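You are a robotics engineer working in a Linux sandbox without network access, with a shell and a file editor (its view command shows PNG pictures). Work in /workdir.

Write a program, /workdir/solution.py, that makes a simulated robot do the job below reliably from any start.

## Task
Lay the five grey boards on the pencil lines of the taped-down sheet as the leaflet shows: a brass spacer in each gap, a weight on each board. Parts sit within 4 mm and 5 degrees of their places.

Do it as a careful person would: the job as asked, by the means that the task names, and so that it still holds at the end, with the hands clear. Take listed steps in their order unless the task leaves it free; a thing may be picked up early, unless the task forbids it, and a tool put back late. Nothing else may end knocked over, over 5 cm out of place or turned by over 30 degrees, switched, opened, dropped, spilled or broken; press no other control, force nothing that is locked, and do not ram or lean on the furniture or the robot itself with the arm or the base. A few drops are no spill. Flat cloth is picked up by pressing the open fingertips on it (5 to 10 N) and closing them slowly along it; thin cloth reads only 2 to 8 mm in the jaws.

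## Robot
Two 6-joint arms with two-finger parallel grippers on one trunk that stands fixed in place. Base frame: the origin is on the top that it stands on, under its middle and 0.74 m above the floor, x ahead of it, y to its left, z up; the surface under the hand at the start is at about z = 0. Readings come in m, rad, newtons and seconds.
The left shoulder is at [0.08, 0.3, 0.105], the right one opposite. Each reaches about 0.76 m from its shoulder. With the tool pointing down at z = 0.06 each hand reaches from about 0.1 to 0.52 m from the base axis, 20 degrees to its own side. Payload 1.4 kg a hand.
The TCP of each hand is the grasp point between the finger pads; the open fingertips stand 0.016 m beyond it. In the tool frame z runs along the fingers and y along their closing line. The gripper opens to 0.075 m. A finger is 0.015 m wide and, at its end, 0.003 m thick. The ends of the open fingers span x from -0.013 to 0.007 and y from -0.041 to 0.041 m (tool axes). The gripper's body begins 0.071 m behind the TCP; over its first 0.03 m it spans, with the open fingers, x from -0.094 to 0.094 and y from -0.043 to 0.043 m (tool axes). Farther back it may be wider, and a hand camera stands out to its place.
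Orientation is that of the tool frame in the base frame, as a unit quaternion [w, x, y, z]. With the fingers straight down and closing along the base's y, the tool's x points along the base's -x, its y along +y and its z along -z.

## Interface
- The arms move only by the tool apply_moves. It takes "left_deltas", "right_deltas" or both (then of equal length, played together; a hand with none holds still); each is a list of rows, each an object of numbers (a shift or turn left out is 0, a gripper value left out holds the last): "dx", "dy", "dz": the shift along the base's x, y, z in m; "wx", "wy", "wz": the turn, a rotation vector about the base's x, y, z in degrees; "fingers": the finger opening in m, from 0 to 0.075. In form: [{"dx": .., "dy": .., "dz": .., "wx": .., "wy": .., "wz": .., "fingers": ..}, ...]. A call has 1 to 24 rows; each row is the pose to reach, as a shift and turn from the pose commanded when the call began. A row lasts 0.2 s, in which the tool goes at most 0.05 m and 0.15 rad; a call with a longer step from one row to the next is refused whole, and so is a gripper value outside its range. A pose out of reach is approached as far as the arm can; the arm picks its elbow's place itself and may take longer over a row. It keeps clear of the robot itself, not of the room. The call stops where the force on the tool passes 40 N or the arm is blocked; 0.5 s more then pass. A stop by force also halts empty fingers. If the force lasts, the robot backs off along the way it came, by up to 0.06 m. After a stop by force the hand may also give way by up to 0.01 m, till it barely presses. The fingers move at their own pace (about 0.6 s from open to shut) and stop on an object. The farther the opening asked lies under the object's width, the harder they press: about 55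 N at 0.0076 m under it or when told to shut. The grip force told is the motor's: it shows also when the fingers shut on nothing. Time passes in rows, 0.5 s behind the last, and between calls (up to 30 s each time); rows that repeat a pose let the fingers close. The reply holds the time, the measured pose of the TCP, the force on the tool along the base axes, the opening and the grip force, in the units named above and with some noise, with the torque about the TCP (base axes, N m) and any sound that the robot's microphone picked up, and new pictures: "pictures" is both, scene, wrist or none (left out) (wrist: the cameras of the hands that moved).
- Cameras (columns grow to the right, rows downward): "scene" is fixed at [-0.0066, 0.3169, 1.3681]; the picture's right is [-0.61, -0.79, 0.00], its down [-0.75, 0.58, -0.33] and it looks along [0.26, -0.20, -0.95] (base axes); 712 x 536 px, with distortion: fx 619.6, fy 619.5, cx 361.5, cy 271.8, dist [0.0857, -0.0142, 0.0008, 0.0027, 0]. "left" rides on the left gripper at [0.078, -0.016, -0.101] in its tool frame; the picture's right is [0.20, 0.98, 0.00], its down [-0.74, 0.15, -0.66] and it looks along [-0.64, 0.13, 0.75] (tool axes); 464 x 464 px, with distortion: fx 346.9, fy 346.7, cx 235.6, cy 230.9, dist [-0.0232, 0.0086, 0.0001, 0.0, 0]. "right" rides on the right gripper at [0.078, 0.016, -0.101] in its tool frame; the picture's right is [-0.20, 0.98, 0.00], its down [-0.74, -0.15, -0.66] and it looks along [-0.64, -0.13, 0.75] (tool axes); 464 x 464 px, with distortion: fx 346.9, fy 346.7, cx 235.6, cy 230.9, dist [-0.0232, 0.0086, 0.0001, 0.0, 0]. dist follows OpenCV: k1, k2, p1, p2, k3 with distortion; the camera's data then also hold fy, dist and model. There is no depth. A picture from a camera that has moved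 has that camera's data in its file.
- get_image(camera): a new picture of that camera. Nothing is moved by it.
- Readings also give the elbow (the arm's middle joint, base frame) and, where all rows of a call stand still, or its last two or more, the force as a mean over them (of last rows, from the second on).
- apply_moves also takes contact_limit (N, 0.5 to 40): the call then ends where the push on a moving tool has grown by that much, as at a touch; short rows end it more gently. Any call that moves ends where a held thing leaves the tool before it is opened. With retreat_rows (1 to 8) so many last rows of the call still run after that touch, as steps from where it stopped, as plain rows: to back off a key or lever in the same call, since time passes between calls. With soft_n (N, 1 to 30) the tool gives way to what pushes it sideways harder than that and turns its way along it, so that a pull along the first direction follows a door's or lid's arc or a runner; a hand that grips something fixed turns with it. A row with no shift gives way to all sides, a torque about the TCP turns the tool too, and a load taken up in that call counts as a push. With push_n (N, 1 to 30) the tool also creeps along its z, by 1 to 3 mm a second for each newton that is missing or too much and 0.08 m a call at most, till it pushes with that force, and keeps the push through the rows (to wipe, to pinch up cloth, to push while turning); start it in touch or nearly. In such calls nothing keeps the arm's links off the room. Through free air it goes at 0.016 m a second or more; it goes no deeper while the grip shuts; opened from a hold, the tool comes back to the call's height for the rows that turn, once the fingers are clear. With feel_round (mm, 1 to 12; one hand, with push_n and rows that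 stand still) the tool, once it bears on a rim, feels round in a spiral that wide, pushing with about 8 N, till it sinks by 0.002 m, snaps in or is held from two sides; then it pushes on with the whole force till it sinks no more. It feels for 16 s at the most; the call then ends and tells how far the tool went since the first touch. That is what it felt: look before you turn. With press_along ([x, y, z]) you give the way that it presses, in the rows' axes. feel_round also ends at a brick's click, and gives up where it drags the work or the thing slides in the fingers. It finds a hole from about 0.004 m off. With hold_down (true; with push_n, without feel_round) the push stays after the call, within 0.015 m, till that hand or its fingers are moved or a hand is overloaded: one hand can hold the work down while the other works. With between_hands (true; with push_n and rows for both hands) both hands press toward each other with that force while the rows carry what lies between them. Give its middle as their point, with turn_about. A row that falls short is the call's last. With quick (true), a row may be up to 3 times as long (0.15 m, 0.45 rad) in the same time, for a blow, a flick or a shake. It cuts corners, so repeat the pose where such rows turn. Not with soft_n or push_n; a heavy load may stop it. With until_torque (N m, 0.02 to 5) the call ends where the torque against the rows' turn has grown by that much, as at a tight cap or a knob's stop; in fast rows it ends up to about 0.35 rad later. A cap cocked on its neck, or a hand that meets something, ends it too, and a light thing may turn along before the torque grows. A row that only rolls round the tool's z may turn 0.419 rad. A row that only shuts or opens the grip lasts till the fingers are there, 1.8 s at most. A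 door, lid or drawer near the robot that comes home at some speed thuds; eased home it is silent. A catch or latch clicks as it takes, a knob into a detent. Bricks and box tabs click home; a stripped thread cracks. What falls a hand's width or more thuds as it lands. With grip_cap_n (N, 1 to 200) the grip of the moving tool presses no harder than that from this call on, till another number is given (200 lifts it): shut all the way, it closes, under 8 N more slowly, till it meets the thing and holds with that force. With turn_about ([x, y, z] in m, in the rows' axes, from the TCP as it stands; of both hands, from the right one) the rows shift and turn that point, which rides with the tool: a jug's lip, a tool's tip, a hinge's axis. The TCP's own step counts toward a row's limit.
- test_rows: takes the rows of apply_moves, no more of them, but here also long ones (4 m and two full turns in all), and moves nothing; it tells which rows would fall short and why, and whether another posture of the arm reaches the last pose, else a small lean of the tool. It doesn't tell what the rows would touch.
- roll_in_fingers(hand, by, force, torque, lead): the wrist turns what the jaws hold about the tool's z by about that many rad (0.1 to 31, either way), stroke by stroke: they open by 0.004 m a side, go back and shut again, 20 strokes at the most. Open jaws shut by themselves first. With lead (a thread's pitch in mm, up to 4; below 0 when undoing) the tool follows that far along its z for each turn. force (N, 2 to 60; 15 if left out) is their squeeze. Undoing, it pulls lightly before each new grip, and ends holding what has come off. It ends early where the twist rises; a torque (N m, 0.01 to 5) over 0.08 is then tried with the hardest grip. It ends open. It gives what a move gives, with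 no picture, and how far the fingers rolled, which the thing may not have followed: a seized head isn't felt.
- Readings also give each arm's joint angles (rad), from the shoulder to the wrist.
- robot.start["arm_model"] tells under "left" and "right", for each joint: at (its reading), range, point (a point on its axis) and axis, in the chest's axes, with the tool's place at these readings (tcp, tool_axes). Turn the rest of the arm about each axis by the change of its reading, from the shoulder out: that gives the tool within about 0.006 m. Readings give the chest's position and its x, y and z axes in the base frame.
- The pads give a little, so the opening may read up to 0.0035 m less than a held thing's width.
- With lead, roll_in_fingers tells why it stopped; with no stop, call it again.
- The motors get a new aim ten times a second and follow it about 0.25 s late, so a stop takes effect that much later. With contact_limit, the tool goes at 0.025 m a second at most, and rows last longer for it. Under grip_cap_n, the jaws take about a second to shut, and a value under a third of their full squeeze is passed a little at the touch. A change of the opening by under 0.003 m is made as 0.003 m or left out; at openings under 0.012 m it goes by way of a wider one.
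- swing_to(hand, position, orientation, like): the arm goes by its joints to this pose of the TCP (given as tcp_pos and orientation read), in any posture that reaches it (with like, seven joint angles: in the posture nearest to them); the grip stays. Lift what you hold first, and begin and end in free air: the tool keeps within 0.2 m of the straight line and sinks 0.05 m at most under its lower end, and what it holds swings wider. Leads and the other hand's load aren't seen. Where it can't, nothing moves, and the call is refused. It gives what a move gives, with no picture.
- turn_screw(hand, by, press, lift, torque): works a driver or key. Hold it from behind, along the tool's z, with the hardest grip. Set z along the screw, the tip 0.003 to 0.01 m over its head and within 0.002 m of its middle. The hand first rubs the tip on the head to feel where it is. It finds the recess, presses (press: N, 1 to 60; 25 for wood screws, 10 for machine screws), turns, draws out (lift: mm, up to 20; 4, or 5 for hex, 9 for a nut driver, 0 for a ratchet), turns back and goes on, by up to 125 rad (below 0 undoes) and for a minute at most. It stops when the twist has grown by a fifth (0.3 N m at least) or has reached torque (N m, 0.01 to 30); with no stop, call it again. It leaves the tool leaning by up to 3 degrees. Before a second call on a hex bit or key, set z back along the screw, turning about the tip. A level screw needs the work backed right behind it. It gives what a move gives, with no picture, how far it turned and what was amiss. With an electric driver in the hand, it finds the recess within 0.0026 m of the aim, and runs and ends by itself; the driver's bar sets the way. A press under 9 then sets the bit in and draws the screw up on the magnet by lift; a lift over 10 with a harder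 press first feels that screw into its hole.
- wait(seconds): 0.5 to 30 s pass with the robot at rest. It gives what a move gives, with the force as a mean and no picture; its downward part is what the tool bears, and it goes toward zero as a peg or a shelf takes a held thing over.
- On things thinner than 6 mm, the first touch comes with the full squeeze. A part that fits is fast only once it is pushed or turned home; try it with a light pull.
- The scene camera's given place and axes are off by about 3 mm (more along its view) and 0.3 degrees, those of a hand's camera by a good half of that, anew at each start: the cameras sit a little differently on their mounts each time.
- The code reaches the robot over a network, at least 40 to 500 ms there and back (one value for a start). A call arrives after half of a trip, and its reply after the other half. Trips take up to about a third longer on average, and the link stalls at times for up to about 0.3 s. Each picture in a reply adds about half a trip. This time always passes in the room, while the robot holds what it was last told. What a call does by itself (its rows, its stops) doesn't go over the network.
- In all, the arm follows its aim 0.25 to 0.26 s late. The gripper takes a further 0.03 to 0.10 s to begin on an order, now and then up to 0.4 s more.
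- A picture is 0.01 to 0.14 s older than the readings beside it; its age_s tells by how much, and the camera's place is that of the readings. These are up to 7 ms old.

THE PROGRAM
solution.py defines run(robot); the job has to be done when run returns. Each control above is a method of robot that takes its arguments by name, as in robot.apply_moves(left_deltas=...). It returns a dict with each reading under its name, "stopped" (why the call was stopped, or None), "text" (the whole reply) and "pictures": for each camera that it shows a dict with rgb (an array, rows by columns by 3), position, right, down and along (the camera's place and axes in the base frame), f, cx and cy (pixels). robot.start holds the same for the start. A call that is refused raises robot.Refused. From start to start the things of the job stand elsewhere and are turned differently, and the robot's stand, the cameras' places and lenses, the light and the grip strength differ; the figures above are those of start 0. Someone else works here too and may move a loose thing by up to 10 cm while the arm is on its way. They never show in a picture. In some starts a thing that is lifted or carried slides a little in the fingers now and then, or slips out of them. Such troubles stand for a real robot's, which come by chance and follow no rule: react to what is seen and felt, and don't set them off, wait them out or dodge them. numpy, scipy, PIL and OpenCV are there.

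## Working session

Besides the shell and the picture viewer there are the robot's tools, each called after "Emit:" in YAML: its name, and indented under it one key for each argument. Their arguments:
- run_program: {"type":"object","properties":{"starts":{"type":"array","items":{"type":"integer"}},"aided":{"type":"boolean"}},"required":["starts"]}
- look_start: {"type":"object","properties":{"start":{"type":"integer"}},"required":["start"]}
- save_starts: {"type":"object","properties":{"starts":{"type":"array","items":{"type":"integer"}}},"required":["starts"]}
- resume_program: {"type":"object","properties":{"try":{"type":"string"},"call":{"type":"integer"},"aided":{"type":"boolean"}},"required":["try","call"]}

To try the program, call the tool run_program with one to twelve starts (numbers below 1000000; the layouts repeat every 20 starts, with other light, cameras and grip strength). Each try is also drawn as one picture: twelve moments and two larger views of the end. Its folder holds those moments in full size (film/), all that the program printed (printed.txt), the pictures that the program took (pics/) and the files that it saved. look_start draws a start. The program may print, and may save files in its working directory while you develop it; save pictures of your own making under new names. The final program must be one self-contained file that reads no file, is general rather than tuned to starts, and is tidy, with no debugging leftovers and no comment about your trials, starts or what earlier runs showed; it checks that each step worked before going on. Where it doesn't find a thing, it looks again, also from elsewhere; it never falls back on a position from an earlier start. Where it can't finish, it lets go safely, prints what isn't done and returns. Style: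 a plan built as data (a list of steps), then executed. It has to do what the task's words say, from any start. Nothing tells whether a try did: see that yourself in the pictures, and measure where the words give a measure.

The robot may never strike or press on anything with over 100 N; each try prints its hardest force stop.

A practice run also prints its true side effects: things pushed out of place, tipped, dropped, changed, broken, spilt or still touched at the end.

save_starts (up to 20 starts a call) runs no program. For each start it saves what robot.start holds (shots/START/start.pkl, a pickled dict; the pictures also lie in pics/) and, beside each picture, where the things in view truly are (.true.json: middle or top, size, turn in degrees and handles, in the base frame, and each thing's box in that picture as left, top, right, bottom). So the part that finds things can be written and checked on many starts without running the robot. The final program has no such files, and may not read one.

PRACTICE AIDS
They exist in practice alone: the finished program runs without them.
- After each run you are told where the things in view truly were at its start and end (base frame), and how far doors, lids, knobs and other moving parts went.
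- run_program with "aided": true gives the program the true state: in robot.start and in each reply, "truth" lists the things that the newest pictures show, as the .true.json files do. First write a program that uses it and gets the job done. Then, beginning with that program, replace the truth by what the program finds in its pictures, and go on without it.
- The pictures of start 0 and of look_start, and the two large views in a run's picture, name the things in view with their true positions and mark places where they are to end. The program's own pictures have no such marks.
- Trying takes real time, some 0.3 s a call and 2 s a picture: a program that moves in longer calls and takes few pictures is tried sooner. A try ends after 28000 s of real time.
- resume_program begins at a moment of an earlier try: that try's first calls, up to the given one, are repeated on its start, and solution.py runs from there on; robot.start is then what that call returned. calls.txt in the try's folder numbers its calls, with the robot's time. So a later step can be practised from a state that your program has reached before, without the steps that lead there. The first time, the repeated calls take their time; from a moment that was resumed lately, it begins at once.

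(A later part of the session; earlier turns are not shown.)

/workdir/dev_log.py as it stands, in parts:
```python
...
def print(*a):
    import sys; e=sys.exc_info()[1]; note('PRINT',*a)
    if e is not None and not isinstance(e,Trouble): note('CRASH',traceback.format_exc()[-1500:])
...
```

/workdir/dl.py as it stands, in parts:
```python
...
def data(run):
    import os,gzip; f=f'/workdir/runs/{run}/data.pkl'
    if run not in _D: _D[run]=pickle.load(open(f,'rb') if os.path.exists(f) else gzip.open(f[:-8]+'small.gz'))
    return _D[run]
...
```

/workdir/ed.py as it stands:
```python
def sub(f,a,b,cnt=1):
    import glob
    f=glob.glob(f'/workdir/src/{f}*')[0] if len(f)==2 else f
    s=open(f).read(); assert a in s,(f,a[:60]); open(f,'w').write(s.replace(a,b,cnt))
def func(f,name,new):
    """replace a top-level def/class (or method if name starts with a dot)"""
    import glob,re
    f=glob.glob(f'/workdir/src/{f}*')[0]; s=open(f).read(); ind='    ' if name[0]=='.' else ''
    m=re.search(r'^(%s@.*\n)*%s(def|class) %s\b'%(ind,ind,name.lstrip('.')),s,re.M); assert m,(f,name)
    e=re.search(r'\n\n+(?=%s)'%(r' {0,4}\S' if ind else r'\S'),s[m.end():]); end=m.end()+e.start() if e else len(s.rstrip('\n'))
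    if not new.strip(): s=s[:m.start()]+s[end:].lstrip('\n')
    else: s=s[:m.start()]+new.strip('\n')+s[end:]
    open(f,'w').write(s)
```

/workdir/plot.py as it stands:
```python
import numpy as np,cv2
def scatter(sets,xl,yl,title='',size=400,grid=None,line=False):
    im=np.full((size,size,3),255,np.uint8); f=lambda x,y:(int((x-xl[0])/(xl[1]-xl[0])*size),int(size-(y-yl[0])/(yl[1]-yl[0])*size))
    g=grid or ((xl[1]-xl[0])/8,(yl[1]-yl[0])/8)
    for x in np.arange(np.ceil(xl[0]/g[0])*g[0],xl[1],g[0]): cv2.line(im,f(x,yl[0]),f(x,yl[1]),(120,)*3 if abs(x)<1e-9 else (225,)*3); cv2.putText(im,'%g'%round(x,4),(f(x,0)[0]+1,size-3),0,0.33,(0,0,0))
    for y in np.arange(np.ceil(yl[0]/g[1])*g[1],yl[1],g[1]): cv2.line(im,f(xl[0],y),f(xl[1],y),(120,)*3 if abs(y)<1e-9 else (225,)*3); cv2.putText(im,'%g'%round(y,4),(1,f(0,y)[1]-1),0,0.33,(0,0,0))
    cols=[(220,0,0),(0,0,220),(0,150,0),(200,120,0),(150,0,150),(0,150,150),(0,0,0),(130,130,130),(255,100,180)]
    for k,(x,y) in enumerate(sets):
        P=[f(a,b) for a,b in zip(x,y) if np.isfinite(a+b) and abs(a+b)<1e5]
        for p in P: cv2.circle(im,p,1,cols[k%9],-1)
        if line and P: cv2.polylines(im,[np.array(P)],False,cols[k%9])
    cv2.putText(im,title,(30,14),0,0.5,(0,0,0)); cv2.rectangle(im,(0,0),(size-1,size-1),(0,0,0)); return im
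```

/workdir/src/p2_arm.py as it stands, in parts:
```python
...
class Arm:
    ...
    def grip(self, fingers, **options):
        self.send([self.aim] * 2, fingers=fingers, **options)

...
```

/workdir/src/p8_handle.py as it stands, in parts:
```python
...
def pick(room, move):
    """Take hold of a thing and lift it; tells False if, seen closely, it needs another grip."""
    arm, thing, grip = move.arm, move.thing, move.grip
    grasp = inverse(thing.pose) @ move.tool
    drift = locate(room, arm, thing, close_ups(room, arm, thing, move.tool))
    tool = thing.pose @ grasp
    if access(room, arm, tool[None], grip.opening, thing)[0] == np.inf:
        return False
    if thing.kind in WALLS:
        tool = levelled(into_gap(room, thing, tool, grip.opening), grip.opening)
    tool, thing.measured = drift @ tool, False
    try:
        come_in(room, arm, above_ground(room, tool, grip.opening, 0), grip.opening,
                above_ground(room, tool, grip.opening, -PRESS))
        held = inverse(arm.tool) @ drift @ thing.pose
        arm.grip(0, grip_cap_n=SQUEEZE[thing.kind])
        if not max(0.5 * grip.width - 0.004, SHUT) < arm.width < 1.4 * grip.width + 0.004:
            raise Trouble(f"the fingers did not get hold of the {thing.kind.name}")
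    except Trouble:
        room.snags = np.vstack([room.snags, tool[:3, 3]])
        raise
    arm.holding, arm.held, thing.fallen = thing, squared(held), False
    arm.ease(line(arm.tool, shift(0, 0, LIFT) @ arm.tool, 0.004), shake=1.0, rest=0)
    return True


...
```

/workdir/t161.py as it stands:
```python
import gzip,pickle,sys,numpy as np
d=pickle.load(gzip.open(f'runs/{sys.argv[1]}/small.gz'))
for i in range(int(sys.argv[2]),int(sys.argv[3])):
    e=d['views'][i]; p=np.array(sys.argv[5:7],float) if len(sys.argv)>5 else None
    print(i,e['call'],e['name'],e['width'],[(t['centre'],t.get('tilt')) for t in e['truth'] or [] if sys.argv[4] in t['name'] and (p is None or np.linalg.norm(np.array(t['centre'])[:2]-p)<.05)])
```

```bash
cd /workdir && cat src/p7_plan.py; cat t173.py; OMP_NUM_THREADS=1 python t173.py
```

```text
# ---------------------------------------------------------------- choosing how to move a thing

APPROACH, LIFT, RELAY_COST = 0.028, 0.022, 12
TIP_HALF_WIDTH = 7.2 * MM


@dataclass(eq=False)
class Grip:
    """A tool pose in a thing's frame, the width between the pads and the opening to come with."""
    tool: np.ndarray
    width: float
    opening: float
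    cost: float


def from_above(point, lowest, yaw, pitch):
    """A tool pose aimed at a point, with the fingertips reaching down to a given height."""
    rotation = about(Z, yaw * DEG) @ about(Y, -pitch * DEG) @ DOWN
    tips = grid(FINGER[0, 3:], [0], FINGER[0, :1]) @ rotation[2]
    ahead = rotation[:, 2]
    return pose(rotation, point + ahead * (lowest - point[2] - tips.min()) / ahead[2])


def side_grips(kind, point, width, lowest, yaw=90, cost=6):
    """Grips for a thing that lies on its side; at a yaw of 0 they close along its height."""
    rest = kind.rests[-1]
    return [Grip(inverse(rest) @ from_above(carried(rest, point), lowest, way, pitch), width,
                 min(width + 0.022, WIDEST), cost + (pitch / 25) ** 2)
            for way in (yaw, yaw + 180) for pitch in range(-45, 46, 15)]


def weight_grips(kind):
    by_knob = [Grip(from_above(0.04 * Z, 0.03, 0, pitch), 0.018, 0.04, (pitch / 25) ** 2)
               for pitch in (-45, -30, -15, 0, 10, 20, 30, 38, 45, 50, 55, 60)]
    diameter = kind.solids[0].size[0]
    return (by_knob + side_grips(kind, 0.016 * Z, diameter, 0.006)
            + side_grips(kind, 0.022 * Z, 0.0435, diameter / 2 - 0.008, 0, 25))


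def spacer_grips():
    ways = [(0, 0.012, 0.04, 0), (0, 0.012, 0.028, 3), (90, 0.026, 0.048, 6)]
    lowest = {pitch: np.interp(pitch, [35, 52], [0.008, 0.013])
              for pitch in (-40, -28, -18, -9, 0, 9, 18, 28, 36, 43, 48, 52)}
    square = [Grip(from_above(0.018 * Z, low, yaw, pitch), width, opening, cost + (pitch / 25) ** 2)
              for yaw, width, opening, cost in ways for pitch, low in lowest.items()]
    askew = [Grip(from_above(0.018 * Z, lowest[pitch], yaw, pitch), 0.02, 0.048,
                  20 + 20 * abs(np.sin(2 * yaw * DEG)))
             for yaw in (-75, -60, -45, -30, -15, 15, 30, 45, 60, 75) for pitch in (43, 48, 52)]
    rolled = [Grip(turned(from_above(0.018 * Z, 0.008, 0, pitch), 0.014 * Z, about(X, roll * DEG)),
                   0.012, 0.04, 25) for roll in (-20, 20) for pitch in (-30, -15, 0, 15, 30)]
    by_handle = side_grips(SPACER, 0.0175 * Z, 0.026, 0.002)
    by_plate = [grip for end in (-X, X)
                for grip in side_grips(SPACER, 0.028 * end + 0.003 * Z, 0.004, 0.007, 0, 25)]
    return square + askew + rolled + by_handle + by_plate


def edge_grips(kind):
    """Grips across a wall; those that are off its middle or rolled are for cramped places."""
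    end = kind.solids[0].size[0] / 2 - 0.012
    ways = [(0, 0), (-0.005, 0), (0.005, 0), (0, -14), (0, 14)]
    return [Grip(turned(from_above(along * X + aside * Y, -0.005, 0, pitch),
                        np.sign(roll) * WALL_HEIGHT / 2 * Y, about(X, roll * DEG)),
                 WALL_HEIGHT, 0.066,
                 (pitch / 15) ** 2 + min((along / 0.015) ** 2, 7) + 12 * bool(aside or roll))
            for along in (-end, -0.03, -0.015, 0, 0.015, 0.03, end) for aside, roll in ways
            for pitch in range(-30, 41, 20 if aside or roll else 10)]


def face_grips():
    ways = grid(np.linspace(-0.048, 0.048, 5), range(-50, 51, 10), (-7, -4, 0, 4, 7))
    return [Grip(pose(about(Z, lean * DEG) @ about(X, (90 + askew) * DEG),
                      [along, FLOOR_SIZE[1] / 2 - 0.003, 0]),
                 BOARD, 0.04, (lean / 25) ** 2 + (along / 0.02) ** 2 + askew ** 2 / 4)
            for along, lean, askew in ways]


def pushing_grips(kind, outward):
    """Both fingertips on the ground, touching the edge of a flat board that faces some way.

    They stand nearly upright, for slanting fingers would ride up on the board.
    """
    half, span = np.abs([outward, np.cross(outward, Z)]) @ kind.solids[0].size * [0.5, 1]
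    opening, grips = min(span - 0.014, WIDEST), []
    for flip, pitch in ((0, 0), (0, 7), (0, 14), (0, 20), (180, 0), (180, 4)):
        tool = from_above(0 * X, -BOARD / 2, np.arctan2(outward[1], outward[0]) / DEG + flip, pitch)
        tip = carried(tool, FINGER[0, 0] * Z)
        grips.append(Grip(shift((half + TIP_HALF_WIDTH - tip @ outward) * outward) @ tool,
                          opening, opening, (pitch / 12) ** 2 + flip / 60))
    return grips


def fitting(kind, grips):
    """The grips in which the open hand is clear of the thing itself."""
    def away(grip):
        points = carried(grip.tool, hand_balls(1, grip.opening, np.arange(16, -66, -1))[:, :3])
        return min(solid.distance(points).min() for solid in kind.solids)

    return [grip for grip in grips if away(grip) > 0.002]


GRIPS = {kind: fitting(kind, grips) for kind, grips in [
    (LARGE_WEIGHT, weight_grips(LARGE_WEIGHT)), (SMALL_WEIGHT, weight_grips(SMALL_WEIGHT)),
    (LONG_WALL, edge_grips(LONG_WALL)), (SHORT_WALL, edge_grips(SHORT_WALL)),
    (SPACER, spacer_grips()), (FLOOR, face_grips())]}


def access(room, arm, tools, openings, thing):
    """What it costs an arm to come in to tool poses and to rise from them."""
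    tips = fingertips(tools, 0.05)
    lifts = np.clip((room.ground(tips) + 0.003 - tips[..., 2]).max(-1), 0, 0.006)
    if thing.kind.stuff == "card":
        lifts = np.where(room.ground(tools[..., :3, 3]), 0.008 * (tools[..., 2, 3] < 0.08), lifts)
    tools = shift(np.multiply.outer(lifts, Z)) @ tools
    inner, outer, upper = (arm.solve(frames) for frames in
                           (tools, tools @ shift(0, 0, -0.018), shift(0, 0, LIFT) @ tools))
    slack = np.min([inner[1], outer[1], upper[1]], axis=0)
    costs, openings = np.full(slack.shape, np.inf), np.broadcast_to(openings, slack.shape)
    for opening in np.unique(openings[slack > 0.015]):
        chosen = (slack > 0.015) & (openings == opening)
        risks = [room.risk(arm, joints[chosen], opening, ignore=thing)
                 for joints, _ in (inner, outer)]
        costs[chosen] = np.maximum(*risks) + 0.3 / slack[chosen]
    return np.where(costs < TOUCH, costs, np.inf)


def beside(board, points):
    """How far points are from a board, seen square to its face."""
    return board.kind.solids[0].distance(carried(inverse(board.pose), points) * [1, 1, 0])


def snag_costs(room, thing, tools):
    """Costs for gripping where that has failed before, or where another wall would be caught."""
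    snags = length(tools[..., None, :3, 3] - room.snags) / 0.025
    jaws = carried(tools, grid(FINGER[0, 3:], np.linspace(-0.033, 0.033, 5), FINGER[0, :1]))
    caught = [beside(wall, jaws).min(-1) < 0.004
              for wall in room.things if wall is not thing and {wall.kind, thing.kind} <= {*WALLS}]
    return 25 * np.exp(-snags ** 2).sum(-1) + 60 * sum(caught)


def grip_costs(room, arm, thing, frames, grips, letting_go=False):
    """For each pose of a thing and each grip, the least cost and the tool pose that has it."""
    frames = np.asarray(frames)[:, None] @ thing.kind.symmetries
    tools = frames[:, :, None] @ [grip.tool for grip in grips]
    if letting_go:
        openings = [release_opening(thing.kind, grip.width) for grip in grips]
        costs = access(room, arm, tools, openings, thing)
    else:
        costs = access(room, arm, tools, [g.opening for g in grips], thing)
        costs += [g.cost for g in grips] + snag_costs(room, thing, tools)
    best = costs.argmin(1)[:, None]
    return costs.min(1), np.take_along_axis(tools, best[..., None, None], 1)[:, 0]


def release_opening(kind, width):
    return min(width + (0.005 if kind.stuff == "card" else 0.01), WIDEST)


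def set_downs(kind, goal, exact=True):
    """Poses in which a thing may be let go so that it comes to lie at a goal, with their costs.

    The floor board is set on one edge, and so may a wall be; a parked spacer may rock upright.
    """
    if kind is FLOOR:
        rims = [goal[:3, :3] @ (way * [*FLOOR_SIZE, 0]) / 2 for way in (X, Y, -X, -Y)]
        tilts = [(rim, angle) for rim in rims for angle in (24, 30)]
    elif kind in WALLS:
        tilts = [(goal[:3, 1] * np.copysign(WALL_HEIGHT / 2, angle), abs(angle))
                 for angle in (0, -10, 10, -20, 20)]
    elif kind is SPACER and not exact and goal[2, 2] > 0.9:
        tilts = [(goal[:3, 1] * sign * 0.006, angle) for sign, angle in ((1, 0), (1, 25), (-1, 25))]
    else:
        return goal[None], np.zeros(1)
    frames = [turned(goal, goal[:3, 3] + rim, about(unit(np.cross(Z, rim)), angle * DEG))
              for rim, angle in tilts]
    cost = 2 if kind in WALLS else 0.25
    return np.array(frames), cost * np.array([angle for _, angle in tilts])


def drop_costs(room, arm, thing, goal, grips, exact=True):
    frames, extra = set_downs(thing.kind, goal, exact)
    return (grip_costs(room, arm, thing, frames, grips, True)[0] + extra[:, None]).min(0)


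def relay_spots(room, thing, lying):
    """Free places on the corners of the sheet, where a thing can be parked and taken anew."""
    yaws = range(0, 360, 45) if lying else range(0, 180, 30 if thing.kind is SPACER else 180)
    corners = shift(grid([-0.108, 0.108], [-0.105, 0.105], [0]))
    spots = corners[:, None] @ pose(about(Z, np.array(yaws) * DEG))
    others = [other.middle for other in room.things if other is not thing and not other.laid]
    return [spot @ thing.kind.rests[-lying] for spot in room.sheet @ spots.reshape(-1, 4, 4)
            if all(length(middle - spot[:3, 3]) > 0.075 for middle in others)]


@dataclass
class Move:
    """Which arm takes which thing how, and where it puts it; `final` unless it is only parked."""
    cost: float
    arm: Arm
    thing: Thing
    grip: Grip
    tool: np.ndarray
    goal: np.ndarray
    final: bool

    def __lt__(self, other):
        return self.cost < other.cost


def best_move(room, arms, things, goal, whim):
    """The easiest way to bring one of some like things to a goal, or nearer to it.

    `whim(arm, grips)` gives further costs, so that what went wrong is not tried again and again.
    """
    model, moves = things[0], []
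    grips = GRIPS[model.kind]
    picks = {(arm, thing): grip_costs(room, arm, thing, [thing.pose], grips)
             for arm in arms for thing in things}
    to_go = {arm: np.full(len(grips), np.inf) for arm in arms}

    def offer(target, further):
        for arm in arms:
            drops = drop_costs(room, arm, model, target, grips, target is goal) + further
            to_go[arm] = np.minimum(to_go[arm], drops)
            for thing in things:
                costs, tools = picks[arm, thing]
                total = costs[0] + drops + whim(arm, grips)
                if model.kind in WALLS:  # those at the front of the rack go first
                    total += 300 * length(thing.middle - goal[:3, 3])
                best = total.argmin()
                moves.append(Move(total[best], arm, thing, grips[best], tools[0, best],
                                  target, target is goal))

    offer(goal, 0)
    easiest_pick = min(costs.min() for costs, _ in picks.values())
    ideal = easiest_pick + min(costs.min() for costs in to_go.values())
    for lying, bearable in ((0, ideal + RELAY_COST), (1, 80)):
        if model.kind.stuff != "card" and ideal < np.inf and min(moves).cost > bearable:
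            spots = relay_spots(room, model, lying)
            onward = RELAY_COST + np.min([grip_costs(room, arm, model, spots, grips)[0] + to_go[arm]
                                          for arm in arms], axis=(0, 2))
            for index in np.argsort(onward):
                if easiest_pick + onward[index] + 1 < min(moves).cost:
                    offer(spots[index], onward[index])
    if min(moves).cost == np.inf:
        raise Trouble(f"no way was found to move a {model.kind.name}")
    return min(moves)


import glob,re
from collections import Counter,defaultdict
W=defaultdict(Counter)
for f in sorted(glob.glob('runs/0[2-9]*/events.txt')):
    for l in open(f):
        m=re.search(r'MOVE (.*?) \[.*?\] (\w+) .* w ([\d.]+)',l)
        if m: k=m[1],m[3]
        if 'picked, width' in l: W[k][round(float(l.split()[-1])*1e3)]+=1
for k,v in W.items(): print(k,sorted(v.items()))
('floor board', '0.0023') [(2, 95), (75, 2)]
('large weight', '0.018') [(17, 96)]
('long wall', '0.05') [(11, 1), (49, 127), (50, 90), (74, 1)]
('short wall', '0.05') [(49, 68), (50, 135)]
('spacer', '0.012') [(11, 65), (12, 214), (74, 2), (75, 4)]
('spacer', '0.026') [(25, 59), (26, 79), (33, 1), (74, 3), (75, 1)]
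('small weight', '0.018') [(17, 328), (18, 1)]
('spacer', '0.004') [(4, 7)]
('spacer', '0.02') [(11, 1), (27, 1)]
('small weight', '0.0294') [(29, 1)]
```

```bash
cd /workdir && python - <<'EOF'
from ed import *
sub('p8','< arm.width < 1.4 * grip.width + 0.004:','< arm.width < grip.width + 0.005:')
sub('p7','yaw, pitch), 0.02, 0.048,','yaw, pitch), 0.024, 0.048,')
EOF
python ev.py 047_start269 | cut -c1-170 | head -120
```

```text
 stock14
107 flboM: Rc23t8w2 l48(.71,2mm,1°) w1.9 put l50(.89,4mm,1°) => 0.88 [-0.9 3.4 0.1] [-0.6 0.2 -0.4]
132 flboM: l52(.83,1mm,0°) pushL[010]t0 l54(.92,1mm,0°) => 0.38 [-1.5 0.4 0.1] [0.0 0.2 -0.0]
150 laweM: Rc2t20w18 l56(.87,1mm,3°) w17.0 p58(.87,1mm,0°) p59(.85,0mm,0°) put l60(.82,1mm,4°) => 0.17 [0.7 0.1 0.2] [0.1 0.1 3.6]
175 lowaR: Lc117t20w50 l62(.93,1mm,0°) w49.6 p64(.66,2mm,4°) p65(.59,1mm,0°) p65(.59,4mm,5°) put l66(.92,1mm,0°) => 0.31 [1.1 -0.4 -0.0] [0.1 -0.3 -0.1]
198 lowaL: Lc88t10w50 l68(.93,1mm,0°) w49.6 p70(.82,2mm,0°) p71(.82,1mm,0°) put l72(.86,1mm,1°) => 0.51 [-1.2 -0.2 0.4] [-0.5 0.4 0.1]
219 shwaF: Lc118t10w50 l74(.94,1mm,0°) w49.6 p76(.84,0mm,0°) p77(.80,0mm,0°) put l78(.88,2mm,0°) => 0.38 [-1.5 0.4 -0.1] [0.2 -0.3 0.0]
240 shwaN: Lc115t0w50 l80(.95,1mm,0°) w49.6 p82(.57,1mm,0°) p83(.84,0mm,0°) put l84(.81,1mm,0°) => 0.53 [-0.6 0.0 -0.1] [-0.3 0.2 0.0]
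261 REVIEW stock14 flagged
272 spF: Rc4t35w12 l91(.79,2mm,1°) w11.2 p93(.74,1mm,1°) p94(.74,0mm,1°) put l95(.87,1mm,2°) => 0.35 [-0.0 -0.7 0.7] [1.9 -0.9 0.2]
294 spL: Rc16t36w12 l97(.90,2mm,1°) w11.5 p99(.72,1mm,0°) p100(.77,1mm,0°) put l101(.83,2mm,3°) => 0.56 [1.6 0.9 0.6] [2.8 -0.7 -0.3]
320 spR: Rc5t4w12 l103(.87,3mm,4°) w11.5 p105(.78,1mm,1°) p106(.78,1mm,0°) put l107(.89,1mm,1°) => 0.23 [-0.7 -0.5 -0.1] [0.1 -0.8 -0.2]
344 spN: Rc55t36w12 l109(.81,4mm,1°) w11.5 p111(.85,2mm,0°) p112(.85,0mm,0°) put l113(.84,2mm,3°) => 0.78 [1.4 1.4 -0.2] [2.5 -0.8 0.8]
367 spN: Lc5t42w12 l115(.80,1mm,2°) w11.5 <379 STOP stopped in row 5 (left hand): the held thing left the tool; the commanded pose is now the measured one st> !the left a
397 shwaN: l124(.88,0mm,0°) pushL[010]t0 l126(.87,1mm,0°) => 0.78 [-1.2 0.9 0.1] [0.2 -0.3 0.3]
413 REVIEW stock14 flagged 11 12 l133(.86,1mm,3°) => 0.63 [2.0 0.4 -0.2] [-0.3 0.1 -0.1] l135(.88,2mm,3°) => 0.26 [-0.9 -0.3 0.1] [2.1 -0.6 -0.3] l137(.83,0mm,5°) => 0.92
437 spN: Rc5t46w12 l139(.83,1mm,4°) w11.5 <448 STOP stopped in row 4 (right hand): the held thing left the tool; the commanded pose is now the measured one s> !the right 
474 spN: Lc9t44w12 l152(.86,1mm,6°) w11.2 p154(.50,0mm,2°) p154(.58,2mm,4°) p155(.70,1mm,1°) put l156(.87,3mm,5°) => 0.89 [2.9 -0.6 -0.1] [-5.0 0.1 -0.4]
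496 spN: Lc10t43w12 l158(.80,1mm,6°) w11.2 p160(.45,0mm,1°) p161(.68,0mm,0°) put l162(.86,2mm,5°) => 0.49 [1.5 -1.4 -0.1] [-4.6 -0.0 -0.3]
517 REVIEW stock14 flagged 10 l169(.88,0mm,2°) => 0.28 [0.3 -0.5 0.7] [0.5 0.4 0.4]
534 smweF: Lc2t29w18 l171(.91,1mm,3°) w17.0 p173(.85,3mm,3°) p174(.81,1mm,0°) put l175(.79,2mm,5°) => 0.47 [0.7 1.8 -0.1] [0.1 -0.2 4.6]
556 smweL: Lc2t30w18 l177(.74,2mm,3°) w16.7 p179(.61,1mm,1°) p179(.62,2mm,2°) p179(.58,1mm,1°) p179(.59,1mm,1°) p180(.74,1mm,0°) put l181(.77,1mm,4°) => 0.23 [0.5 0.7 -0.
577 smweR: Rc2t20w18 l183(.89,2mm,1°) w17.0 p185(.83,1mm,0°) p186(.83,0mm,0°) put l187(.77,2mm,3°) => 0.39 [-1.5 0.5 -0.0] [0.3 0.1 2.7]
601 smweN: Rc25t30w18 l189(.60,3mm,2°) w17.0 p191(.63,1mm,1°) p191(.58,1mm,1°) p191(.56,6mm,5°) p191(.63,3mm,3°) p192(.60,0mm,0°) p192(.56,4mm,5°) p192(.58,0mm,0°) put l1
623 REVIEW stock14 flagged 10 11 12 l200(.89,0mm,3°) => 0.41 [-0.0 -0.8 0.6] [3.4 -1.0 -0.2] l202(.84,0mm,2°) => 0.50 [1.4 0.6 0.9] [1.2 -0.9 -0.6] l204(.88,1mm,2°) => 0.
```

```bash
cd /workdir && cat t74.py; OMP_NUM_THREADS=1 python t74.py 047; awk '$1>=340 && $1<=440' runs/047_start269/events.txt | cut -c1-190; OMP_NUM_THREADS=1 python t161.py 047_start269 80 210 "short wall" 0.28 0.06 | cut -c1-150
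```

```text
from dl import *
import os,dl
runs=[r for r in sorted(os.listdir('runs')) if r[:3] in sys.argv[1:] and os.path.exists(f'runs/{r}/data.pkl')]
steps=[s for s in PLAN if isinstance(s,Lay)]
print(' '*12,' '.join('%7s'%(s.kind.name[0]+s.kind.name.split()[-1][:2]+SIDES[s.side][0]) for s in steps)); A=[]
for run in runs:
    d=data(run); n=int(run.split('start')[1]); L=Layout(shift(*SHEETS[n%20],SHEET_HEIGHT)); W=toworld(d['sheet'],n); row=[]
    if sum(l for _,_,l in d['things'])<13: continue
    for s in steps:
        P=L.place(s); want=bbmid(Thing(s.kind,P)); t=None
        for e in d['views'][::-1]:
            c=[t for t in e['truth'] or [] if KN.get(t['name']) is s.kind and length(np.array(t['centre'])-want)<.012]
            if c: t=c[0]; break
        if t is None: row.append('      -'); continue
        m=min((carried(inverse(W),bbmid(Thing(s.kind,p))) for nm,p,l in d['things'] if nm==s.kind.name),key=lambda m:length(m-want))
        e=(np.array(t['centre'])-want)*1e3; row.append('%3.1f/%3.1f'%(length(e[:2]),length((m-want)[:2])*1e3)); A.append((steps.index(s),*(e@P[:3,:3])[:2]))
    print(run,' '.join(row)); dl._D.clear()
A=np.array(A)
for nm,f in(('mean along',lambda a:a[:,1].mean()),('sd along',lambda a:a[:,1].std()),('mean out',lambda a:a[:,2].mean()),('sd out',lambda a:a[:,2].std())): print('%12s'%nm,' '.join('%7.1f'%f(A[A[:,0]==i]) for i in range(14)))
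                fbom    lwem    lwar    lwal    swaf    swan    sspf    sspl    sspr    sspn    swef    swel    swer    swen
047_start254 1.4/1.8 0.0/0.4 2.0/1.7 1.0/0.7 0.0/0.6 2.0/2.3 0.0/0.4 1.4/1.5 2.2/2.4 1.0/1.4 1.0/0.8 2.0/1.9 1.0/0.9 2.0/1.6
047_start255 1.0/1.0 0.0/0.5 2.2/2.3 1.4/0.7 1.4/2.4 1.4/1.3 1.0/1.6 1.0/1.5 2.2/1.6 1.4/1.8 0.0/0.8 0.0/0.5 1.0/1.3       -
047_start259 1.0/1.0 1.0/0.9 2.0/1.9 1.0/1.4 1.4/1.7 2.0/1.7 1.4/1.5 1.0/1.6 2.2/1.7 1.0/1.1 2.2/2.4 0.0/0.4 2.2/1.9 1.4/1.6
047_start263 1.4/1.3 2.2/2.5 1.0/1.2 2.2/2.6 2.0/2.3 2.0/1.9 1.4/1.5 2.0/2.3 1.0/1.1 1.4/1.3 0.0/0.7 1.0/0.7 1.0/1.6 1.0/1.3
047_start266 0.0/0.6 1.0/1.1 2.0/2.7 3.0/2.3 1.4/1.5 2.0/2.7 0.0/0.7 1.0/0.7 1.0/0.8 1.0/0.7 0.0/0.6 1.0/1.5 0.0/0.7 0.0/0.2
047_start267 1.0/0.6 0.0/0.4 1.0/0.8 1.4/1.4 1.4/1.8 3.0/2.9 1.4/1.4 0.0/0.2 2.2/2.7 1.0/1.5 1.0/0.8 1.0/1.1 1.0/0.4 1.4/1.1
047_start269 1.0/1.5 1.0/0.7 1.4/1.3 2.2/2.0 1.0/1.5 4.1/3.1 2.0/2.0 2.2/1.9 0.0/1.1 1.4/2.3 2.2/1.9 1.4/0.9 1.0/1.5 1.4/1.5
  mean along    -0.7     0.3     0.4    -0.4    -0.7    -0.3     0.0     0.7     0.0     0.3     0.1     0.3    -0.1     0.3
    sd along     0.5     0.7     0.5     0.7     0.5     0.5     0.8     0.5     1.2     0.7     0.6     0.5     0.8     1.1
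    mean out    -0.1     0.3     1.4     1.4     0.9     2.3     0.1     0.4     0.9     0.9     0.4    -0.1    -0.1     0.2
      sd out     0.6     0.7     0.7     0.9     0.6     0.9     1.0     1.0     1.0     0.3     1.0     1.0     0.8     0.7
  340    757   put
  344    766   fit locate spacer [107, 108] 0.89 [0.7 0.5 -0.1] [-0.1 0.8 -0.2]
  344    766   => fault 0.23 [-0.7 -0.5 -0.1] [0.1 -0.8 -0.2]
  344    766 ADVANCE spacer (near)
  344    766 MOVE spacer [660.6 -187.2 4.1] right cost 55 tilt 36 w 0.012 final
  349    777   fit locate spacer [109, 110] 0.81 [-3.3 -1.3 1.8] [-0.9 -0.6 -0.4]
  354    790   picked, width 0.0115
  357    798   fit put spacer [111] 0.85 [1.5 -0.2 -0.9] [0.3 -0.1 -0.1]
  359    802   fit put spacer [112] 0.85 [0.0 -0.1 -0.0] [0.2 0.0 0.2]
  363    810   put
  367    818   fit locate spacer [113, 114] 0.84 [-1.4 1.4 -0.2] [0.8 2.5 0.8]
  367    818   => fault 0.78 [1.4 1.4 -0.2] [2.5 -0.8 0.8]
  367    818 ADVANCE spacer (near)
  367    818 MOVE spacer [300.1 56.3 17.9] left cost 5 tilt 42 w 0.012 final
  373    833   fit locate spacer [115, 116] 0.80 [0.3 -0.6 0.1] [-1.5 -0.6 -0.3]
  378    846   picked, width 0.0115
  379    848 STOP stopped in row 5 (left hand): the held thing left the tool; the commanded pose is now the measured one stopped in row 5 (left hand): the held thing left the tool; the comma
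  379    848 PRINT lay spacer (near): the left arm stopped short (stopped in row 5 (left hand): the held thing left the tool; the commanded pose is now the measured one)
  392    874 stock 122 fbo lwa lwa lwe ssp ssp ssp ssp swa swa swe swe swe swe
  397    888   fit locate short wall [122, 123] 0.82 [-2.7 -0.6 -0.0] [0.1 0.2 0.2]
  397    888   => fault 1.22 [-1.2 2.8 -0.2] [-0.1 0.1 0.2]
  397    888 ADVANCE short wall (near)
  401    892   fit locate short wall [124, 125] 0.88 [-0.1 0.1 -0.1] [-0.2 0.1 -0.0]
  409    908   pushed left [0. 1. 0.] tilt 0 miss [] []
  413    912   fit locate short wall [126, 127] 0.87 [-0.9 -0.0 0.1] [0.3 0.2 0.3]
  413    912   => fault 0.78 [-1.2 0.9 0.1] [0.2 -0.3 0.3]
  413    912 REVIEW
  424    934 stock 133 fbo lwa lwa lwe ssp ssp ssp ssp swa swa swe swe swe swe
  424    934 flagged 11 12
  429    949   fit locate spacer [133, 134] 0.86 [0.4 -0.5 -0.8] [-3.1 0.8 0.1]
  429    949   => fault 0.63 [2.0 0.4 -0.2] [-0.3 0.1 -0.1]
  433    961   fit locate spacer [135, 136] 0.88 [1.2 0.6 -0.8] [-2.8 0.2 -0.3]
  433    961   => fault 0.26 [-0.9 -0.3 0.1] [2.1 -0.6 -0.3]
  437    971   fit locate spacer [137, 138] 0.83 [-0.1 -0.4 0.2] [0.2 4.6 0.1]
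  437    971   => fault 0.92 [2.4 1.4 1.3] [5.4 -3.1 2.8]
  437    971 ADVANCE spacer (near)
  437    971 MOVE spacer [300.0 57.1 19.4] right cost 5 tilt 46 w 0.012 final
80 242 left 0.075 []
81 244 left 0.075 []
82 251 left 0.0496 [([0.277, 0.058, 0.05], 0)]
83 253 left 0.0496 [([0.276, 0.059, 0.027], 1)]
84 259 left 0.0747 [([0.277, 0.059, 0.013], 0)]
85 261 left 0.0747 [([0.277, 0.059, 0.013], 0)]
86 263 left 0.0747 [([0.277, 0.059, 0.013], 0)]
87 265 left 0.0747 [([0.277, 0.059, 0.013], 0)]
88 268 right 0.0747 [([0.277, 0.059, 0.013], 0)]
89 270 right 0.0747 [([0.277, 0.059, 0.013], 0)]
90 272 right 0.0747 [([0.277, 0.059, 0.013], 0)]
91 274 right 0.0747 [([0.277, 0.059, 0.013], 0)]
92 276 right 0.0747 [([0.277, 0.059, 0.013], 0)]
93 284 right 0.0112 [([0.277, 0.059, 0.013], 0)]
94 286 right 0.0112 [([0.277, 0.059, 0.013], 0)]
95 292 right 0.075 [([0.277, 0.059, 0.013], 0)]
96 294 right 0.075 [([0.277, 0.059, 0.013], 0)]
97 297 right 0.075 [([0.277, 0.059, 0.013], 0)]
98 299 right 0.075 [([0.277, 0.059, 0.013], 0)]
99 307 right 0.0115 [([0.277, 0.059, 0.013], 0)]
100 312 right 0.0115 [([0.277, 0.059, 0.013], 0)]
101 318 right 0.075 [([0.277, 0.059, 0.013], 0)]
102 320 right 0.075 [([0.277, 0.059, 0.013], 0)]
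103 322 right 0.075 [([0.277, 0.059, 0.013], 0)]
104 324 right 0.075 [([0.277, 0.059, 0.013], 0)]
105 331 right 0.0115 [([0.277, 0.059, 0.013], 0)]
106 336 right 0.0115 [([0.277, 0.059, 0.013], 0)]
107 342 right 0.075 [([0.277, 0.059, 0.013], 0)]
108 344 right 0.075 [([0.277, 0.059, 0.013], 0)]
109 347 right 0.075 [([0.277, 0.059, 0.013], 0)]
110 349 right 0.075 [([0.277, 0.059, 0.013], 0)]
111 357 right 0.0115 [([0.277, 0.059, 0.013], 0)]
112 359 right 0.0115 [([0.277, 0.059, 0.013], 0)]
113 365 right 0.075 [([0.276, 0.059, 0.013], 0)]
114 367 right 0.075 [([0.276, 0.059, 0.013], 0)]
115 371 left 0.0747 [([0.276, 0.059, 0.013], 0)]
116 373 left 0.0747 [([0.276, 0.059, 0.013], 0)]
117 383 left 0.0744 [([0.274, 0.059, 0.013], 0)]
118 385 left 0.0744 [([0.274, 0.059, 0.013], 0)]
119 388 right 0.075 [([0.274, 0.059, 0.013], 0)]
120 390 right 0.075 [([0.274, 0.059, 0.013], 0)]
121 392 right 0.075 [([0.274, 0.059, 0.013], 0)]
122 395 left 0.0744 [([0.274, 0.059, 0.013], 0)]
123 397 left 0.0744 [([0.274, 0.059, 0.013], 0)]
124 399 left 0.0744 [([0.274, 0.059, 0.013], 0)]
125 401 left 0.0744 [([0.274, 0.059, 0.013], 0)]
126 411 left 0.0744 [([0.276, 0.059, 0.013], 0)]
127 413 left 0.0744 [([0.276, 0.059, 0.013], 0)]
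128 415 left 0.0744 [([0.276, 0.059, 0.013], 0)]
129 417 left 0.0744 [([0.276, 0.059, 0.013], 0)]
130 420 right 0.075 [([0.276, 0.059, 0.013], 0)]
131 422 right 0.075 [([0.276, 0.059, 0.013], 0)]
132 424 right 0.075 [([0.276, 0.059, 0.013], 0)]
133 427 left 0.0744 [([0.276, 0.059, 0.013], 0)]
134 429 left 0.0744 [([0.276, 0.059, 0.013], 0)]
135 431 left 0.0744 [([0.276, 0.059, 0.013], 0)]
136 433 left 0.0744 [([0.276, 0.059, 0.013], 0)]
137 435 left 0.0744 [([0.276, 0.059, 0.013], 0)]
138 437 left 0.0744 [([0.276, 0.059, 0.013], 0)]
139 440 right 0.075 [([0.276, 0.059, 0.013], 0)]
140 442 right 0.075 [([0.276, 0.059, 0.013], 0)]
141 453 left 0.0744 [([0.275, 0.059, 0.013], 0)]
142 455 left 0.0744 [([0.275, 0.059, 0.013], 0)]
143 458 right 0.075 [([0.275, 0.059, 0.013], 0)]
144 460 right 0.075 [([0.275, 0.059, 0.013], 0)]
145 462 right 0.075 [([0.275, 0.059, 0.013], 0)]
146 464 right 0.075 [([0.275, 0.059, 0.013], 0)]
147 466 right 0.075 [([0.275, 0.059, 0.013], 0)]
148 468 right 0.075 [([0.275, 0.059, 0.013], 0)]
149 470 right 0.075 [([0.275, 0.059, 0.013], 0)]
150 472 right 0.075 [([0.275, 0.059, 0.013], 0)]
151 474 right 0.075 [([0.275, 0.059, 0.013], 0)]
152 477 left 0.0744 [([0.275, 0.059, 0.013], 0)]
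153 479 left 0.0744 [([0.275, 0.059, 0.013], 0)]
154 486 left 0.0112 [([0.275, 0.059, 0.013], 0)]
155 488 left 0.0112 [([0.275, 0.059, 0.013], 0)]
156 494 left 0.075 [([0.275, 0.059, 0.013], 0)]
157 496 left 0.075 [([0.275, 0.059, 0.013], 0)]
158 498 left 0.075 [([0.275, 0.059, 0.013], 0)]
159 500 left 0.075 [([0.275, 0.059, 0.013], 0)]
160 507 left 0.0112 [([0.275, 0.059, 0.013], 0)]
161 509 left 0.0112 [([0.275, 0.059, 0.013], 0)]
162 515 left 0.075 [([0.275, 0.059, 0.013], 0)]
163 517 left 0.075 [([0.275, 0.059, 0.013], 0)]
164 519 left 0.075 [([0.275, 0.059, 0.013], 0)]
165 521 left 0.075 [([0.275, 0.059, 0.013], 0)]
166 524 right 0.075 [([0.275, 0.059, 0.013], 0)]
167 526 right 0.075 [([0.275, 0.059, 0.013], 0)]
168 528 right 0.075 [([0.275, 0.059, 0.013], 0)]
169 532 left 0.075 [([0.275, 0.059, 0.013], 0)]
170 534 left 0.075 [([0.275, 0.059, 0.013], 0)]
171 536 left 0.075 [([0.275, 0.059, 0.013], 0)]
172 538 left 0.075 [([0.275, 0.059, 0.013], 0)]
173 546 left 0.0167 [([0.275, 0.059, 0.013], 0)]
174 548 left 0.0167 [([0.275, 0.059, 0.013], 0)]
175 554 left 0.0747 [([0.275, 0.059, 0.013], 0)]
176 556 left 0.0747 [([0.275, 0.059, 0.013], 0)]
177 558 left 0.0747 [([0.275, 0.059, 0.013], 0)]
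178 560 left 0.0747 [([0.275, 0.059, 0.013], 0)]
179 567 left 0.0167 [([0.275, 0.059, 0.013], 0)]
180 569 left 0.0167 [([0.275, 0.059, 0.013], 0)]
181 575 left 0.0747 [([0.275, 0.059, 0.013], 0)]
182 577 left 0.0747 [([0.275, 0.059, 0.013], 0)]
183 581 right 0.075 [([0.275, 0.059, 0.013], 0)]
184 583 right 0.075 [([0.275, 0.059, 0.013], 0)]
185 590 right 0.017 [([0.275, 0.059, 0.013], 0)]
186 593 right 0.017 [([0.275, 0.059, 0.013], 0)]
187 599 right 0.0747 [([0.275, 0.059, 0.013], 0)]
188 601 right 0.0747 [([0.275, 0.059, 0.013], 0)]
189 603 right 0.0747 [([0.275, 0.059, 0.013], 0)]
190 605 right 0.0747 [([0.275, 0.059, 0.013], 0)]
191 613 right 0.017 [([0.275, 0.059, 0.013], 0)]
192 615 right 0.017 [([0.275, 0.059, 0.013], 0)]
193 621 right 0.075 [([0.275, 0.059, 0.013], 0)]
194 623 right 0.075 [([0.275, 0.059, 0.013], 0)]
195 626 left 0.0747 [([0.275, 0.059, 0.013], 0)]
196 628 left 0.0747 [([0.275, 0.059, 0.013], 0)]
197 631 right 0.075 [([0.275, 0.059, 0.013], 0)]
198 633 right 0.075 [([0.275, 0.059, 0.013], 0)]
199 635 right 0.075 [([0.275, 0.059, 0.013], 0)]
200 637 right 0.075 [([0.275, 0.059, 0.013], 0)]
201 639 right 0.075 [([0.275, 0.059, 0.013], 0)]
202 641 right 0.075 [([0.275, 0.059, 0.013], 0)]
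203 643 right 0.075 [([0.275, 0.059, 0.013], 0)]
204 645 right 0.075 [([0.275, 0.059, 0.013], 0)]
205 647 right 0.075 [([0.275, 0.059, 0.013], 0)]Traceback (most recent call last):
  File "/workdir/t161.py", line 4, in <module>
    e=d['views'][i]; p=np.array(sys.argv[5:7],float) if len(sys.argv)>5 else None
      ~~~~~~~~~~^^^
IndexError: list index out of range
```

```bash
cd /workdir && OMP_NUM_THREADS=1 python t74.py 037 038 040 043 046 047 > /tmp/o.txt; tail -4 /tmp/o.txt; python - <<'EOF'
import re,numpy as np
rows=[l.split() for l in open('/tmp/o.txt') if l.startswith('0')]
names=open('/tmp/o.txt').readline().split()
for j,n in enumerate(names):
    v=np.array([[float(x) for x in r[j+1].split('/')] for r in rows if r[j+1]!='-'])
    print(n,len(v),'true>=3:',[(r[0][-3:],r[j+1]) for r in rows if r[j+1]!='-' and float(r[j+1].split('/')[0])>=3.1],'meas>2.2: %.2f'%(v[:,1]>2.2).mean(),'err sd %.2f'%(v[:,0]-v[:,1]).std())
EOF
```

```text
  mean along    -0.3     0.0     0.1    -0.4     0.0    -0.0    -0.2     0.2     0.0     0.3     0.1     0.2    -0.0     0.5
    sd along     0.7     0.9     0.7     0.7     0.8     0.7     1.1     0.9     1.1     1.0     1.1     0.9     0.8     1.2
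    mean out    -0.3     0.1     1.7     1.2     1.5     1.8     0.8     0.3     0.8     0.9     0.5    -0.1    -0.1    -0.1
      sd out     0.8     0.9     0.7     0.9     0.9     1.0     1.2     1.1     0.9     0.9     0.9     1.0     0.9     1.3
fbom 44 true>=3: [] meas>2.2: 0.02 err sd 0.50
lwem 44 true>=3: [('203', '3.2/2.8')] meas>2.2: 0.05 err sd 0.35
lwar 44 true>=3: [('211', '3.2/2.9'), ('222', '3.2/2.8'), ('242', '3.2/2.9')] meas>2.2: 0.25 err sd 0.29
lwal 44 true>=3: [] meas>2.2: 0.16 err sd 0.40
swaf 44 true>=3: [('210', '3.2/2.0'), ('201', '3.2/2.8'), ('250', '3.2/2.8')] meas>2.2: 0.36 err sd 0.55
swan 44 true>=3: [('209', '3.2/2.2'), ('211', '3.2/2.8'), ('269', '4.1/3.1')] meas>2.2: 0.39 err sd 0.58
sspf 44 true>=3: [('214', '3.2/2.3')] meas>2.2: 0.16 err sd 0.53
sspl 44 true>=3: [] meas>2.2: 0.09 err sd 0.53
sspr 44 true>=3: [('202', '3.2/2.9'), ('244', '3.2/2.5')] meas>2.2: 0.20 err sd 0.46
sspn 44 true>=3: [('234', '3.2/2.6'), ('211', '3.2/2.6')] meas>2.2: 0.18 err sd 0.47
swef 44 true>=3: [] meas>2.2: 0.16 err sd 0.40
swel 44 true>=3: [('228', '3.2/2.9')] meas>2.2: 0.05 err sd 0.38
swer 44 true>=3: [] meas>2.2: 0.02 err sd 0.38
swen 43 true>=3: [('210', '3.2/2.7'), ('226', '3.2/2.5'), ('238', '3.6/2.7')] meas>2.2: 0.21 err sd 0.41
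```

```bash
cd /workdir && python ev.py 047_start255 | sed 's/ p[0-9]*([^)]*)//g' | cut -c1-210
```

```text
 stock14
98 flboM: Rc26t12w2 l45(.80,3mm,1°) w2.1 put l47(.88,3mm,3°) => 0.78 [-2.2 2.2 0.0] [-0.2 0.3 3.2]
124 flboM: l49(.88,0mm,0°) pushL[010]t4 l51(.84,0mm,1°) => 1.23 [-2.2 -4.4 -0.0] [0.1 0.6 0.0]
142 flboM: l53(.82,0mm,0°) pushL[0-10]t0 l55(.81,2mm,1°) => 0.66 [-2.0 1.8 0.1] [-0.4 0.9 -0.2]
158 flboM: l57(.89,0mm,0°) pushL[010]t4 l59(.87,1mm,1°) => 0.54 [-2.0 -0.9 0.0] [-0.3 0.7 0.0]
174 flboM: l61(.89,0mm,0°) pushL[-100]t0 l63(.88,0mm,0°) => 0.28 [-0.3 -1.1 0.0] [0.2 0.2 -0.4]
189 laweM: Rc3t15w18 l65(.77,2mm,2°) <199 STOP stopped in row 5 (right hand): the held thing left the tool; the commanded pose is now the measured one s> !the right arm stopped short (stopped in row 5 (right ha
213 laweM: Lc5t38w18 l71(.90,2mm,1°) w17.1 put l75(.84,0mm,3°) => 0.11 [0.2 0.4 0.2] [0.1 0.3 2.5]
239 lowaR: Lc117t30w50 l77(.94,1mm,0°) w49.5 put l81(.85,1mm,0°) => 0.57 [0.6 0.2 -0.0] [-0.4 -0.0 0.1]
260 lowaL: Lc91t10w50 l83(.93,1mm,0°) w49.5 put l87(.92,1mm,2°) => 0.18 [-0.6 -0.0 -0.1] [1.9 0.3 -0.0]
282 shwaF: Lc125t0w50 l89(.94,2mm,0°) w49.5 <292 STOP stopped in row 12 (left hand): the held thing left the tool; the commanded pose is now the measured one h> !the left arm stopped short (stopped in row 12 (l
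307 shwaF: Lc103t23w50 l96(.92,1mm,0°) !the fingers did not get hold of the short wall stock14
328 shwaF: Lc114t22w50 l101(.94,0mm,0°) !the left fingers met something stock14
348 shwaF: Lc119t32w50 l107(.92,1mm,0°) w49.2 put l111(.89,2mm,0°) => 0.59 [-1.5 0.7 0.0] [0.0 -0.1 -0.1]
370 shwaN: Lc110t0w50 l113(.95,1mm,0°) w49.5 put l117(.87,1mm,1°) => 0.31 [-0.7 -0.8 0.0] [1.1 -0.1 -0.1]
392 REVIEW stock14 flagged
403 spF: Lc9t34w26 l124(.86,3mm,3°) w25.2 put l128(.88,2mm,5°) => 0.45 [1.6 0.6 0.3] [4.9 -0.4 -0.4]
428 spL: Rc5t35w12 l130(.87,1mm,1°) w11.4 put l134(.90,2mm,1°) => 0.34 [1.2 0.9 0.7] [0.5 0.5 0.1]
454 spR: Rc3t18w12 l136(.89,1mm,1°) w11.4 put l140(.89,1mm,2°) => 0.29 [0.8 -0.5 0.3] [2.2 -0.4 0.2]
475 spN: Rc9t27w26 l142(.81,3mm,2°) w25.5 put l146(.89,1mm,5°) => 0.22 [-0.5 0.5 -0.2] [4.8 0.6 -0.4]
497 REVIEW stock14 flagged 13 l153(.90,0mm,5°) => 0.28 [-0.3 0.3 0.1] [-0.5 -0.7 0.1]
513 smweF: Lc2t30w18 l155(.81,1mm,12°) w16.8 put l159(.81,1mm,5°) => 0.19 [-0.6 0.5 -0.1] [0.0 0.1 -4.9]
541 smweL: Rc3t30w18 l161(.94,1mm,5°) w16.8 put l165(.89,0mm,1°) => 0.11 [0.3 0.3 -0.2] [-0.3 -0.1 -1.3]
567 smweR: Rc2t30w18 l167(.90,2mm,1°) w16.8 put l171(.79,1mm,1°) => 0.34 [-0.8 1.2 -0.1] [0.6 -0.3 1.3]
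588 smweN: Rc3t30w18 l173(.89,2mm,2°) w16.8 <598 STOP stopped in row 6 (right hand): the held thing left the tool; the commanded pose is now the measured one h> !the right arm stopped short (stopped in row 6 (r
654 smweN: !no way was found to move a small weight stock14 l207(.90,0mm,0°) => 0.38 [1.4 0.7 0.8] [0.4 0.3 -0.1] l209(.90,1mm,4°) => 0.37 [1.2 -1.0 -0.1] [-1.9 -0.4 0.6]
681 smweN: !no way was found to move a small weight stock14
699 smweN: !no way was found to move a small weight stock14
711 smweN: !no way was found to move a small weight stock14
727 smweN: !no way was found to move a small weight stock14
744 smweN: !no way was found to move a small weight stock14
759 smweN: !no way was found to move a small weight stock14
776 smweN: !no way was found to move a small weight stock13 stock13 stock13 stock13 !no small weight was found stock13 l323(.62,0mm,0°) => 0.25 [0.1 -1.0 0.1] [0.1 -0.2 -0.2] l325(.87,0mm,5°) => 0.34 [-0.3 0.3 
```

```bash
cd /workdir && awk '$1>=586 && $1<=700' runs/047_start255/events.txt | cut -c1-170; tail -12 runs/047_start255/events.txt | cut -c1-200; cat runs/047_start255/printed.txt | tail -3; ls runs/047_start255 runs/047_start255/film; cat > t176.py <<'EOF'
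from dl import *
run=sys.argv[1]; d=data(run); last=None
for i,e in enumerate(d['views']):
    if i<int(sys.argv[2]): continue
    c=[(t['centre'],t['tilt']) for t in e['truth'] or [] if sys.argv[3] in t['name'] and not (abs(t['centre'][2]-.036)<.002 and t['tilt']<3)]
    if c and c!=last: print(i,e['call'],e['name'],c); last=c
EOF
python t176.py 047_start255 172 "small iron"
```

```text
  588   1458   fit locate small weight [171, 172] 0.79 [0.8 -1.2 -0.1] [-0.6 0.3 1.3]
  588   1458   => fault 0.34 [-0.8 1.2 -0.1] [0.6 -0.3 1.3]
  588   1458 ADVANCE small weight (near)
  588   1458 MOVE small weight [569.7 -185.2 12.3] right cost 3 tilt 30 w 0.018 final
  592   1468   fit locate small weight [173, 174] 0.89 [-1.6 -0.1 -0.0] [0.2 -0.3 2.0]
  597   1482   picked, width 0.0168
  598   1484 STOP stopped in row 6 (right hand): the held thing left the tool; the commanded pose is now the measured one heard: thud | stopped in row 6 (right hand): the
  598   1484 PRINT lay small weight (near): the right arm stopped short (stopped in row 6 (right hand): the held thing left the tool; the commanded pose is now the measur
  608   1503 stock 179 fbo lwa lwa lwe ssp ssp ssp ssp swa swa swe swe swe
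  615   1524 stock 182 fbo lwa lwa lwe ssp ssp ssp ssp swa swa swe swe swe
  654   1622 stock 200 fbo lwa lwa lwe ssp ssp ssp ssp swa swa swe swe swe swe
  654   1622 ADVANCE small weight (near)
  654   1622 PRINT lay small weight (near): no way was found to move a small weight
  672   1683 stock 207 fbo lwa lwa lwe ssp ssp ssp ssp swa swa swe swe swe swe
  677   1707   fit locate spacer [207, 208] 0.90 [0.2 -0.2 0.1] [-0.1 -0.2 -0.2]
  677   1707   => fault 0.38 [1.4 0.7 0.8] [0.4 0.3 -0.1]
  681   1719   fit locate spacer [209, 210] 0.90 [-0.5 0.4 -0.5] [4.2 -0.0 0.4]
  681   1719   => fault 0.37 [1.2 -1.0 -0.1] [-1.9 -0.4 0.6]
  681   1719 ADVANCE small weight (near)
  681   1719 PRINT lay small weight (near): no way was found to move a small weight
  699   1770 stock 217 fbo lwa lwa lwe ssp ssp ssp ssp swa swa swe swe swe swe
  699   1770 ADVANCE small weight (near)
  699   1770 PRINT lay small weight (near): no way was found to move a small weight
  801   2054 stock 259 fbo lwa lwa lwe ssp ssp ssp ssp swa swa swe swe swe
  844   2160 stock 279 fbo lwa lwa lwe ssp ssp ssp ssp swa swa swe swe swe
  935   2402 stock 319 fbo lwa lwa lwe ssp ssp ssp ssp swa swa swe swe swe
  935   2402 PRINT lay small weight (near): no small weight was found
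  945   2444 stock 323 fbo lwa lwa lwe ssp ssp ssp ssp swa swa swe swe swe
  949   2461   fit locate floor board [323, 324] 0.62 [0.4 0.1 0.1] [-0.2 -0.4 0.2]
  949   2461   => fault 0.25 [0.1 -1.0 0.1] [0.1 -0.2 -0.2]
  953   2471   fit locate spacer [325, 326] 0.87 [0.2 0.1 0.1] [-0.1 -4.6 0.0]
  953   2471   => fault 0.34 [-0.3 0.3 0.1] [-5.0 -0.6 0.1]
  953   2471 PRINT Giving up: too many tries to lay small weight (near).
  958   2484 PRINT Not done: lay small weight (near), review the whole layout.
  958   2484 END 327 views
runs/047_start255:
calls.txt
data.pkl
events.txt
film
film.png
pics
printed.txt
small.gz
solution.py

runs/047_start255/film:
00_0s.png
01_56s.png
02_142s.png
03_242s.png
04_413s.png
05_785s.png
06_977s.png
07_1356s.png
08_1526s.png
09_1882s.png
10_2289s.png
11_2484s.png
172 588 right [([0.566, -0.183, 0.022], 0)]
175 602 right [([0.735, -0.056, 0.018], 91)]
320 941 right [([0.734, -0.022, 0.018], 91)]
322 945 right [([0.734, -0.021, 0.018], 91)]
```

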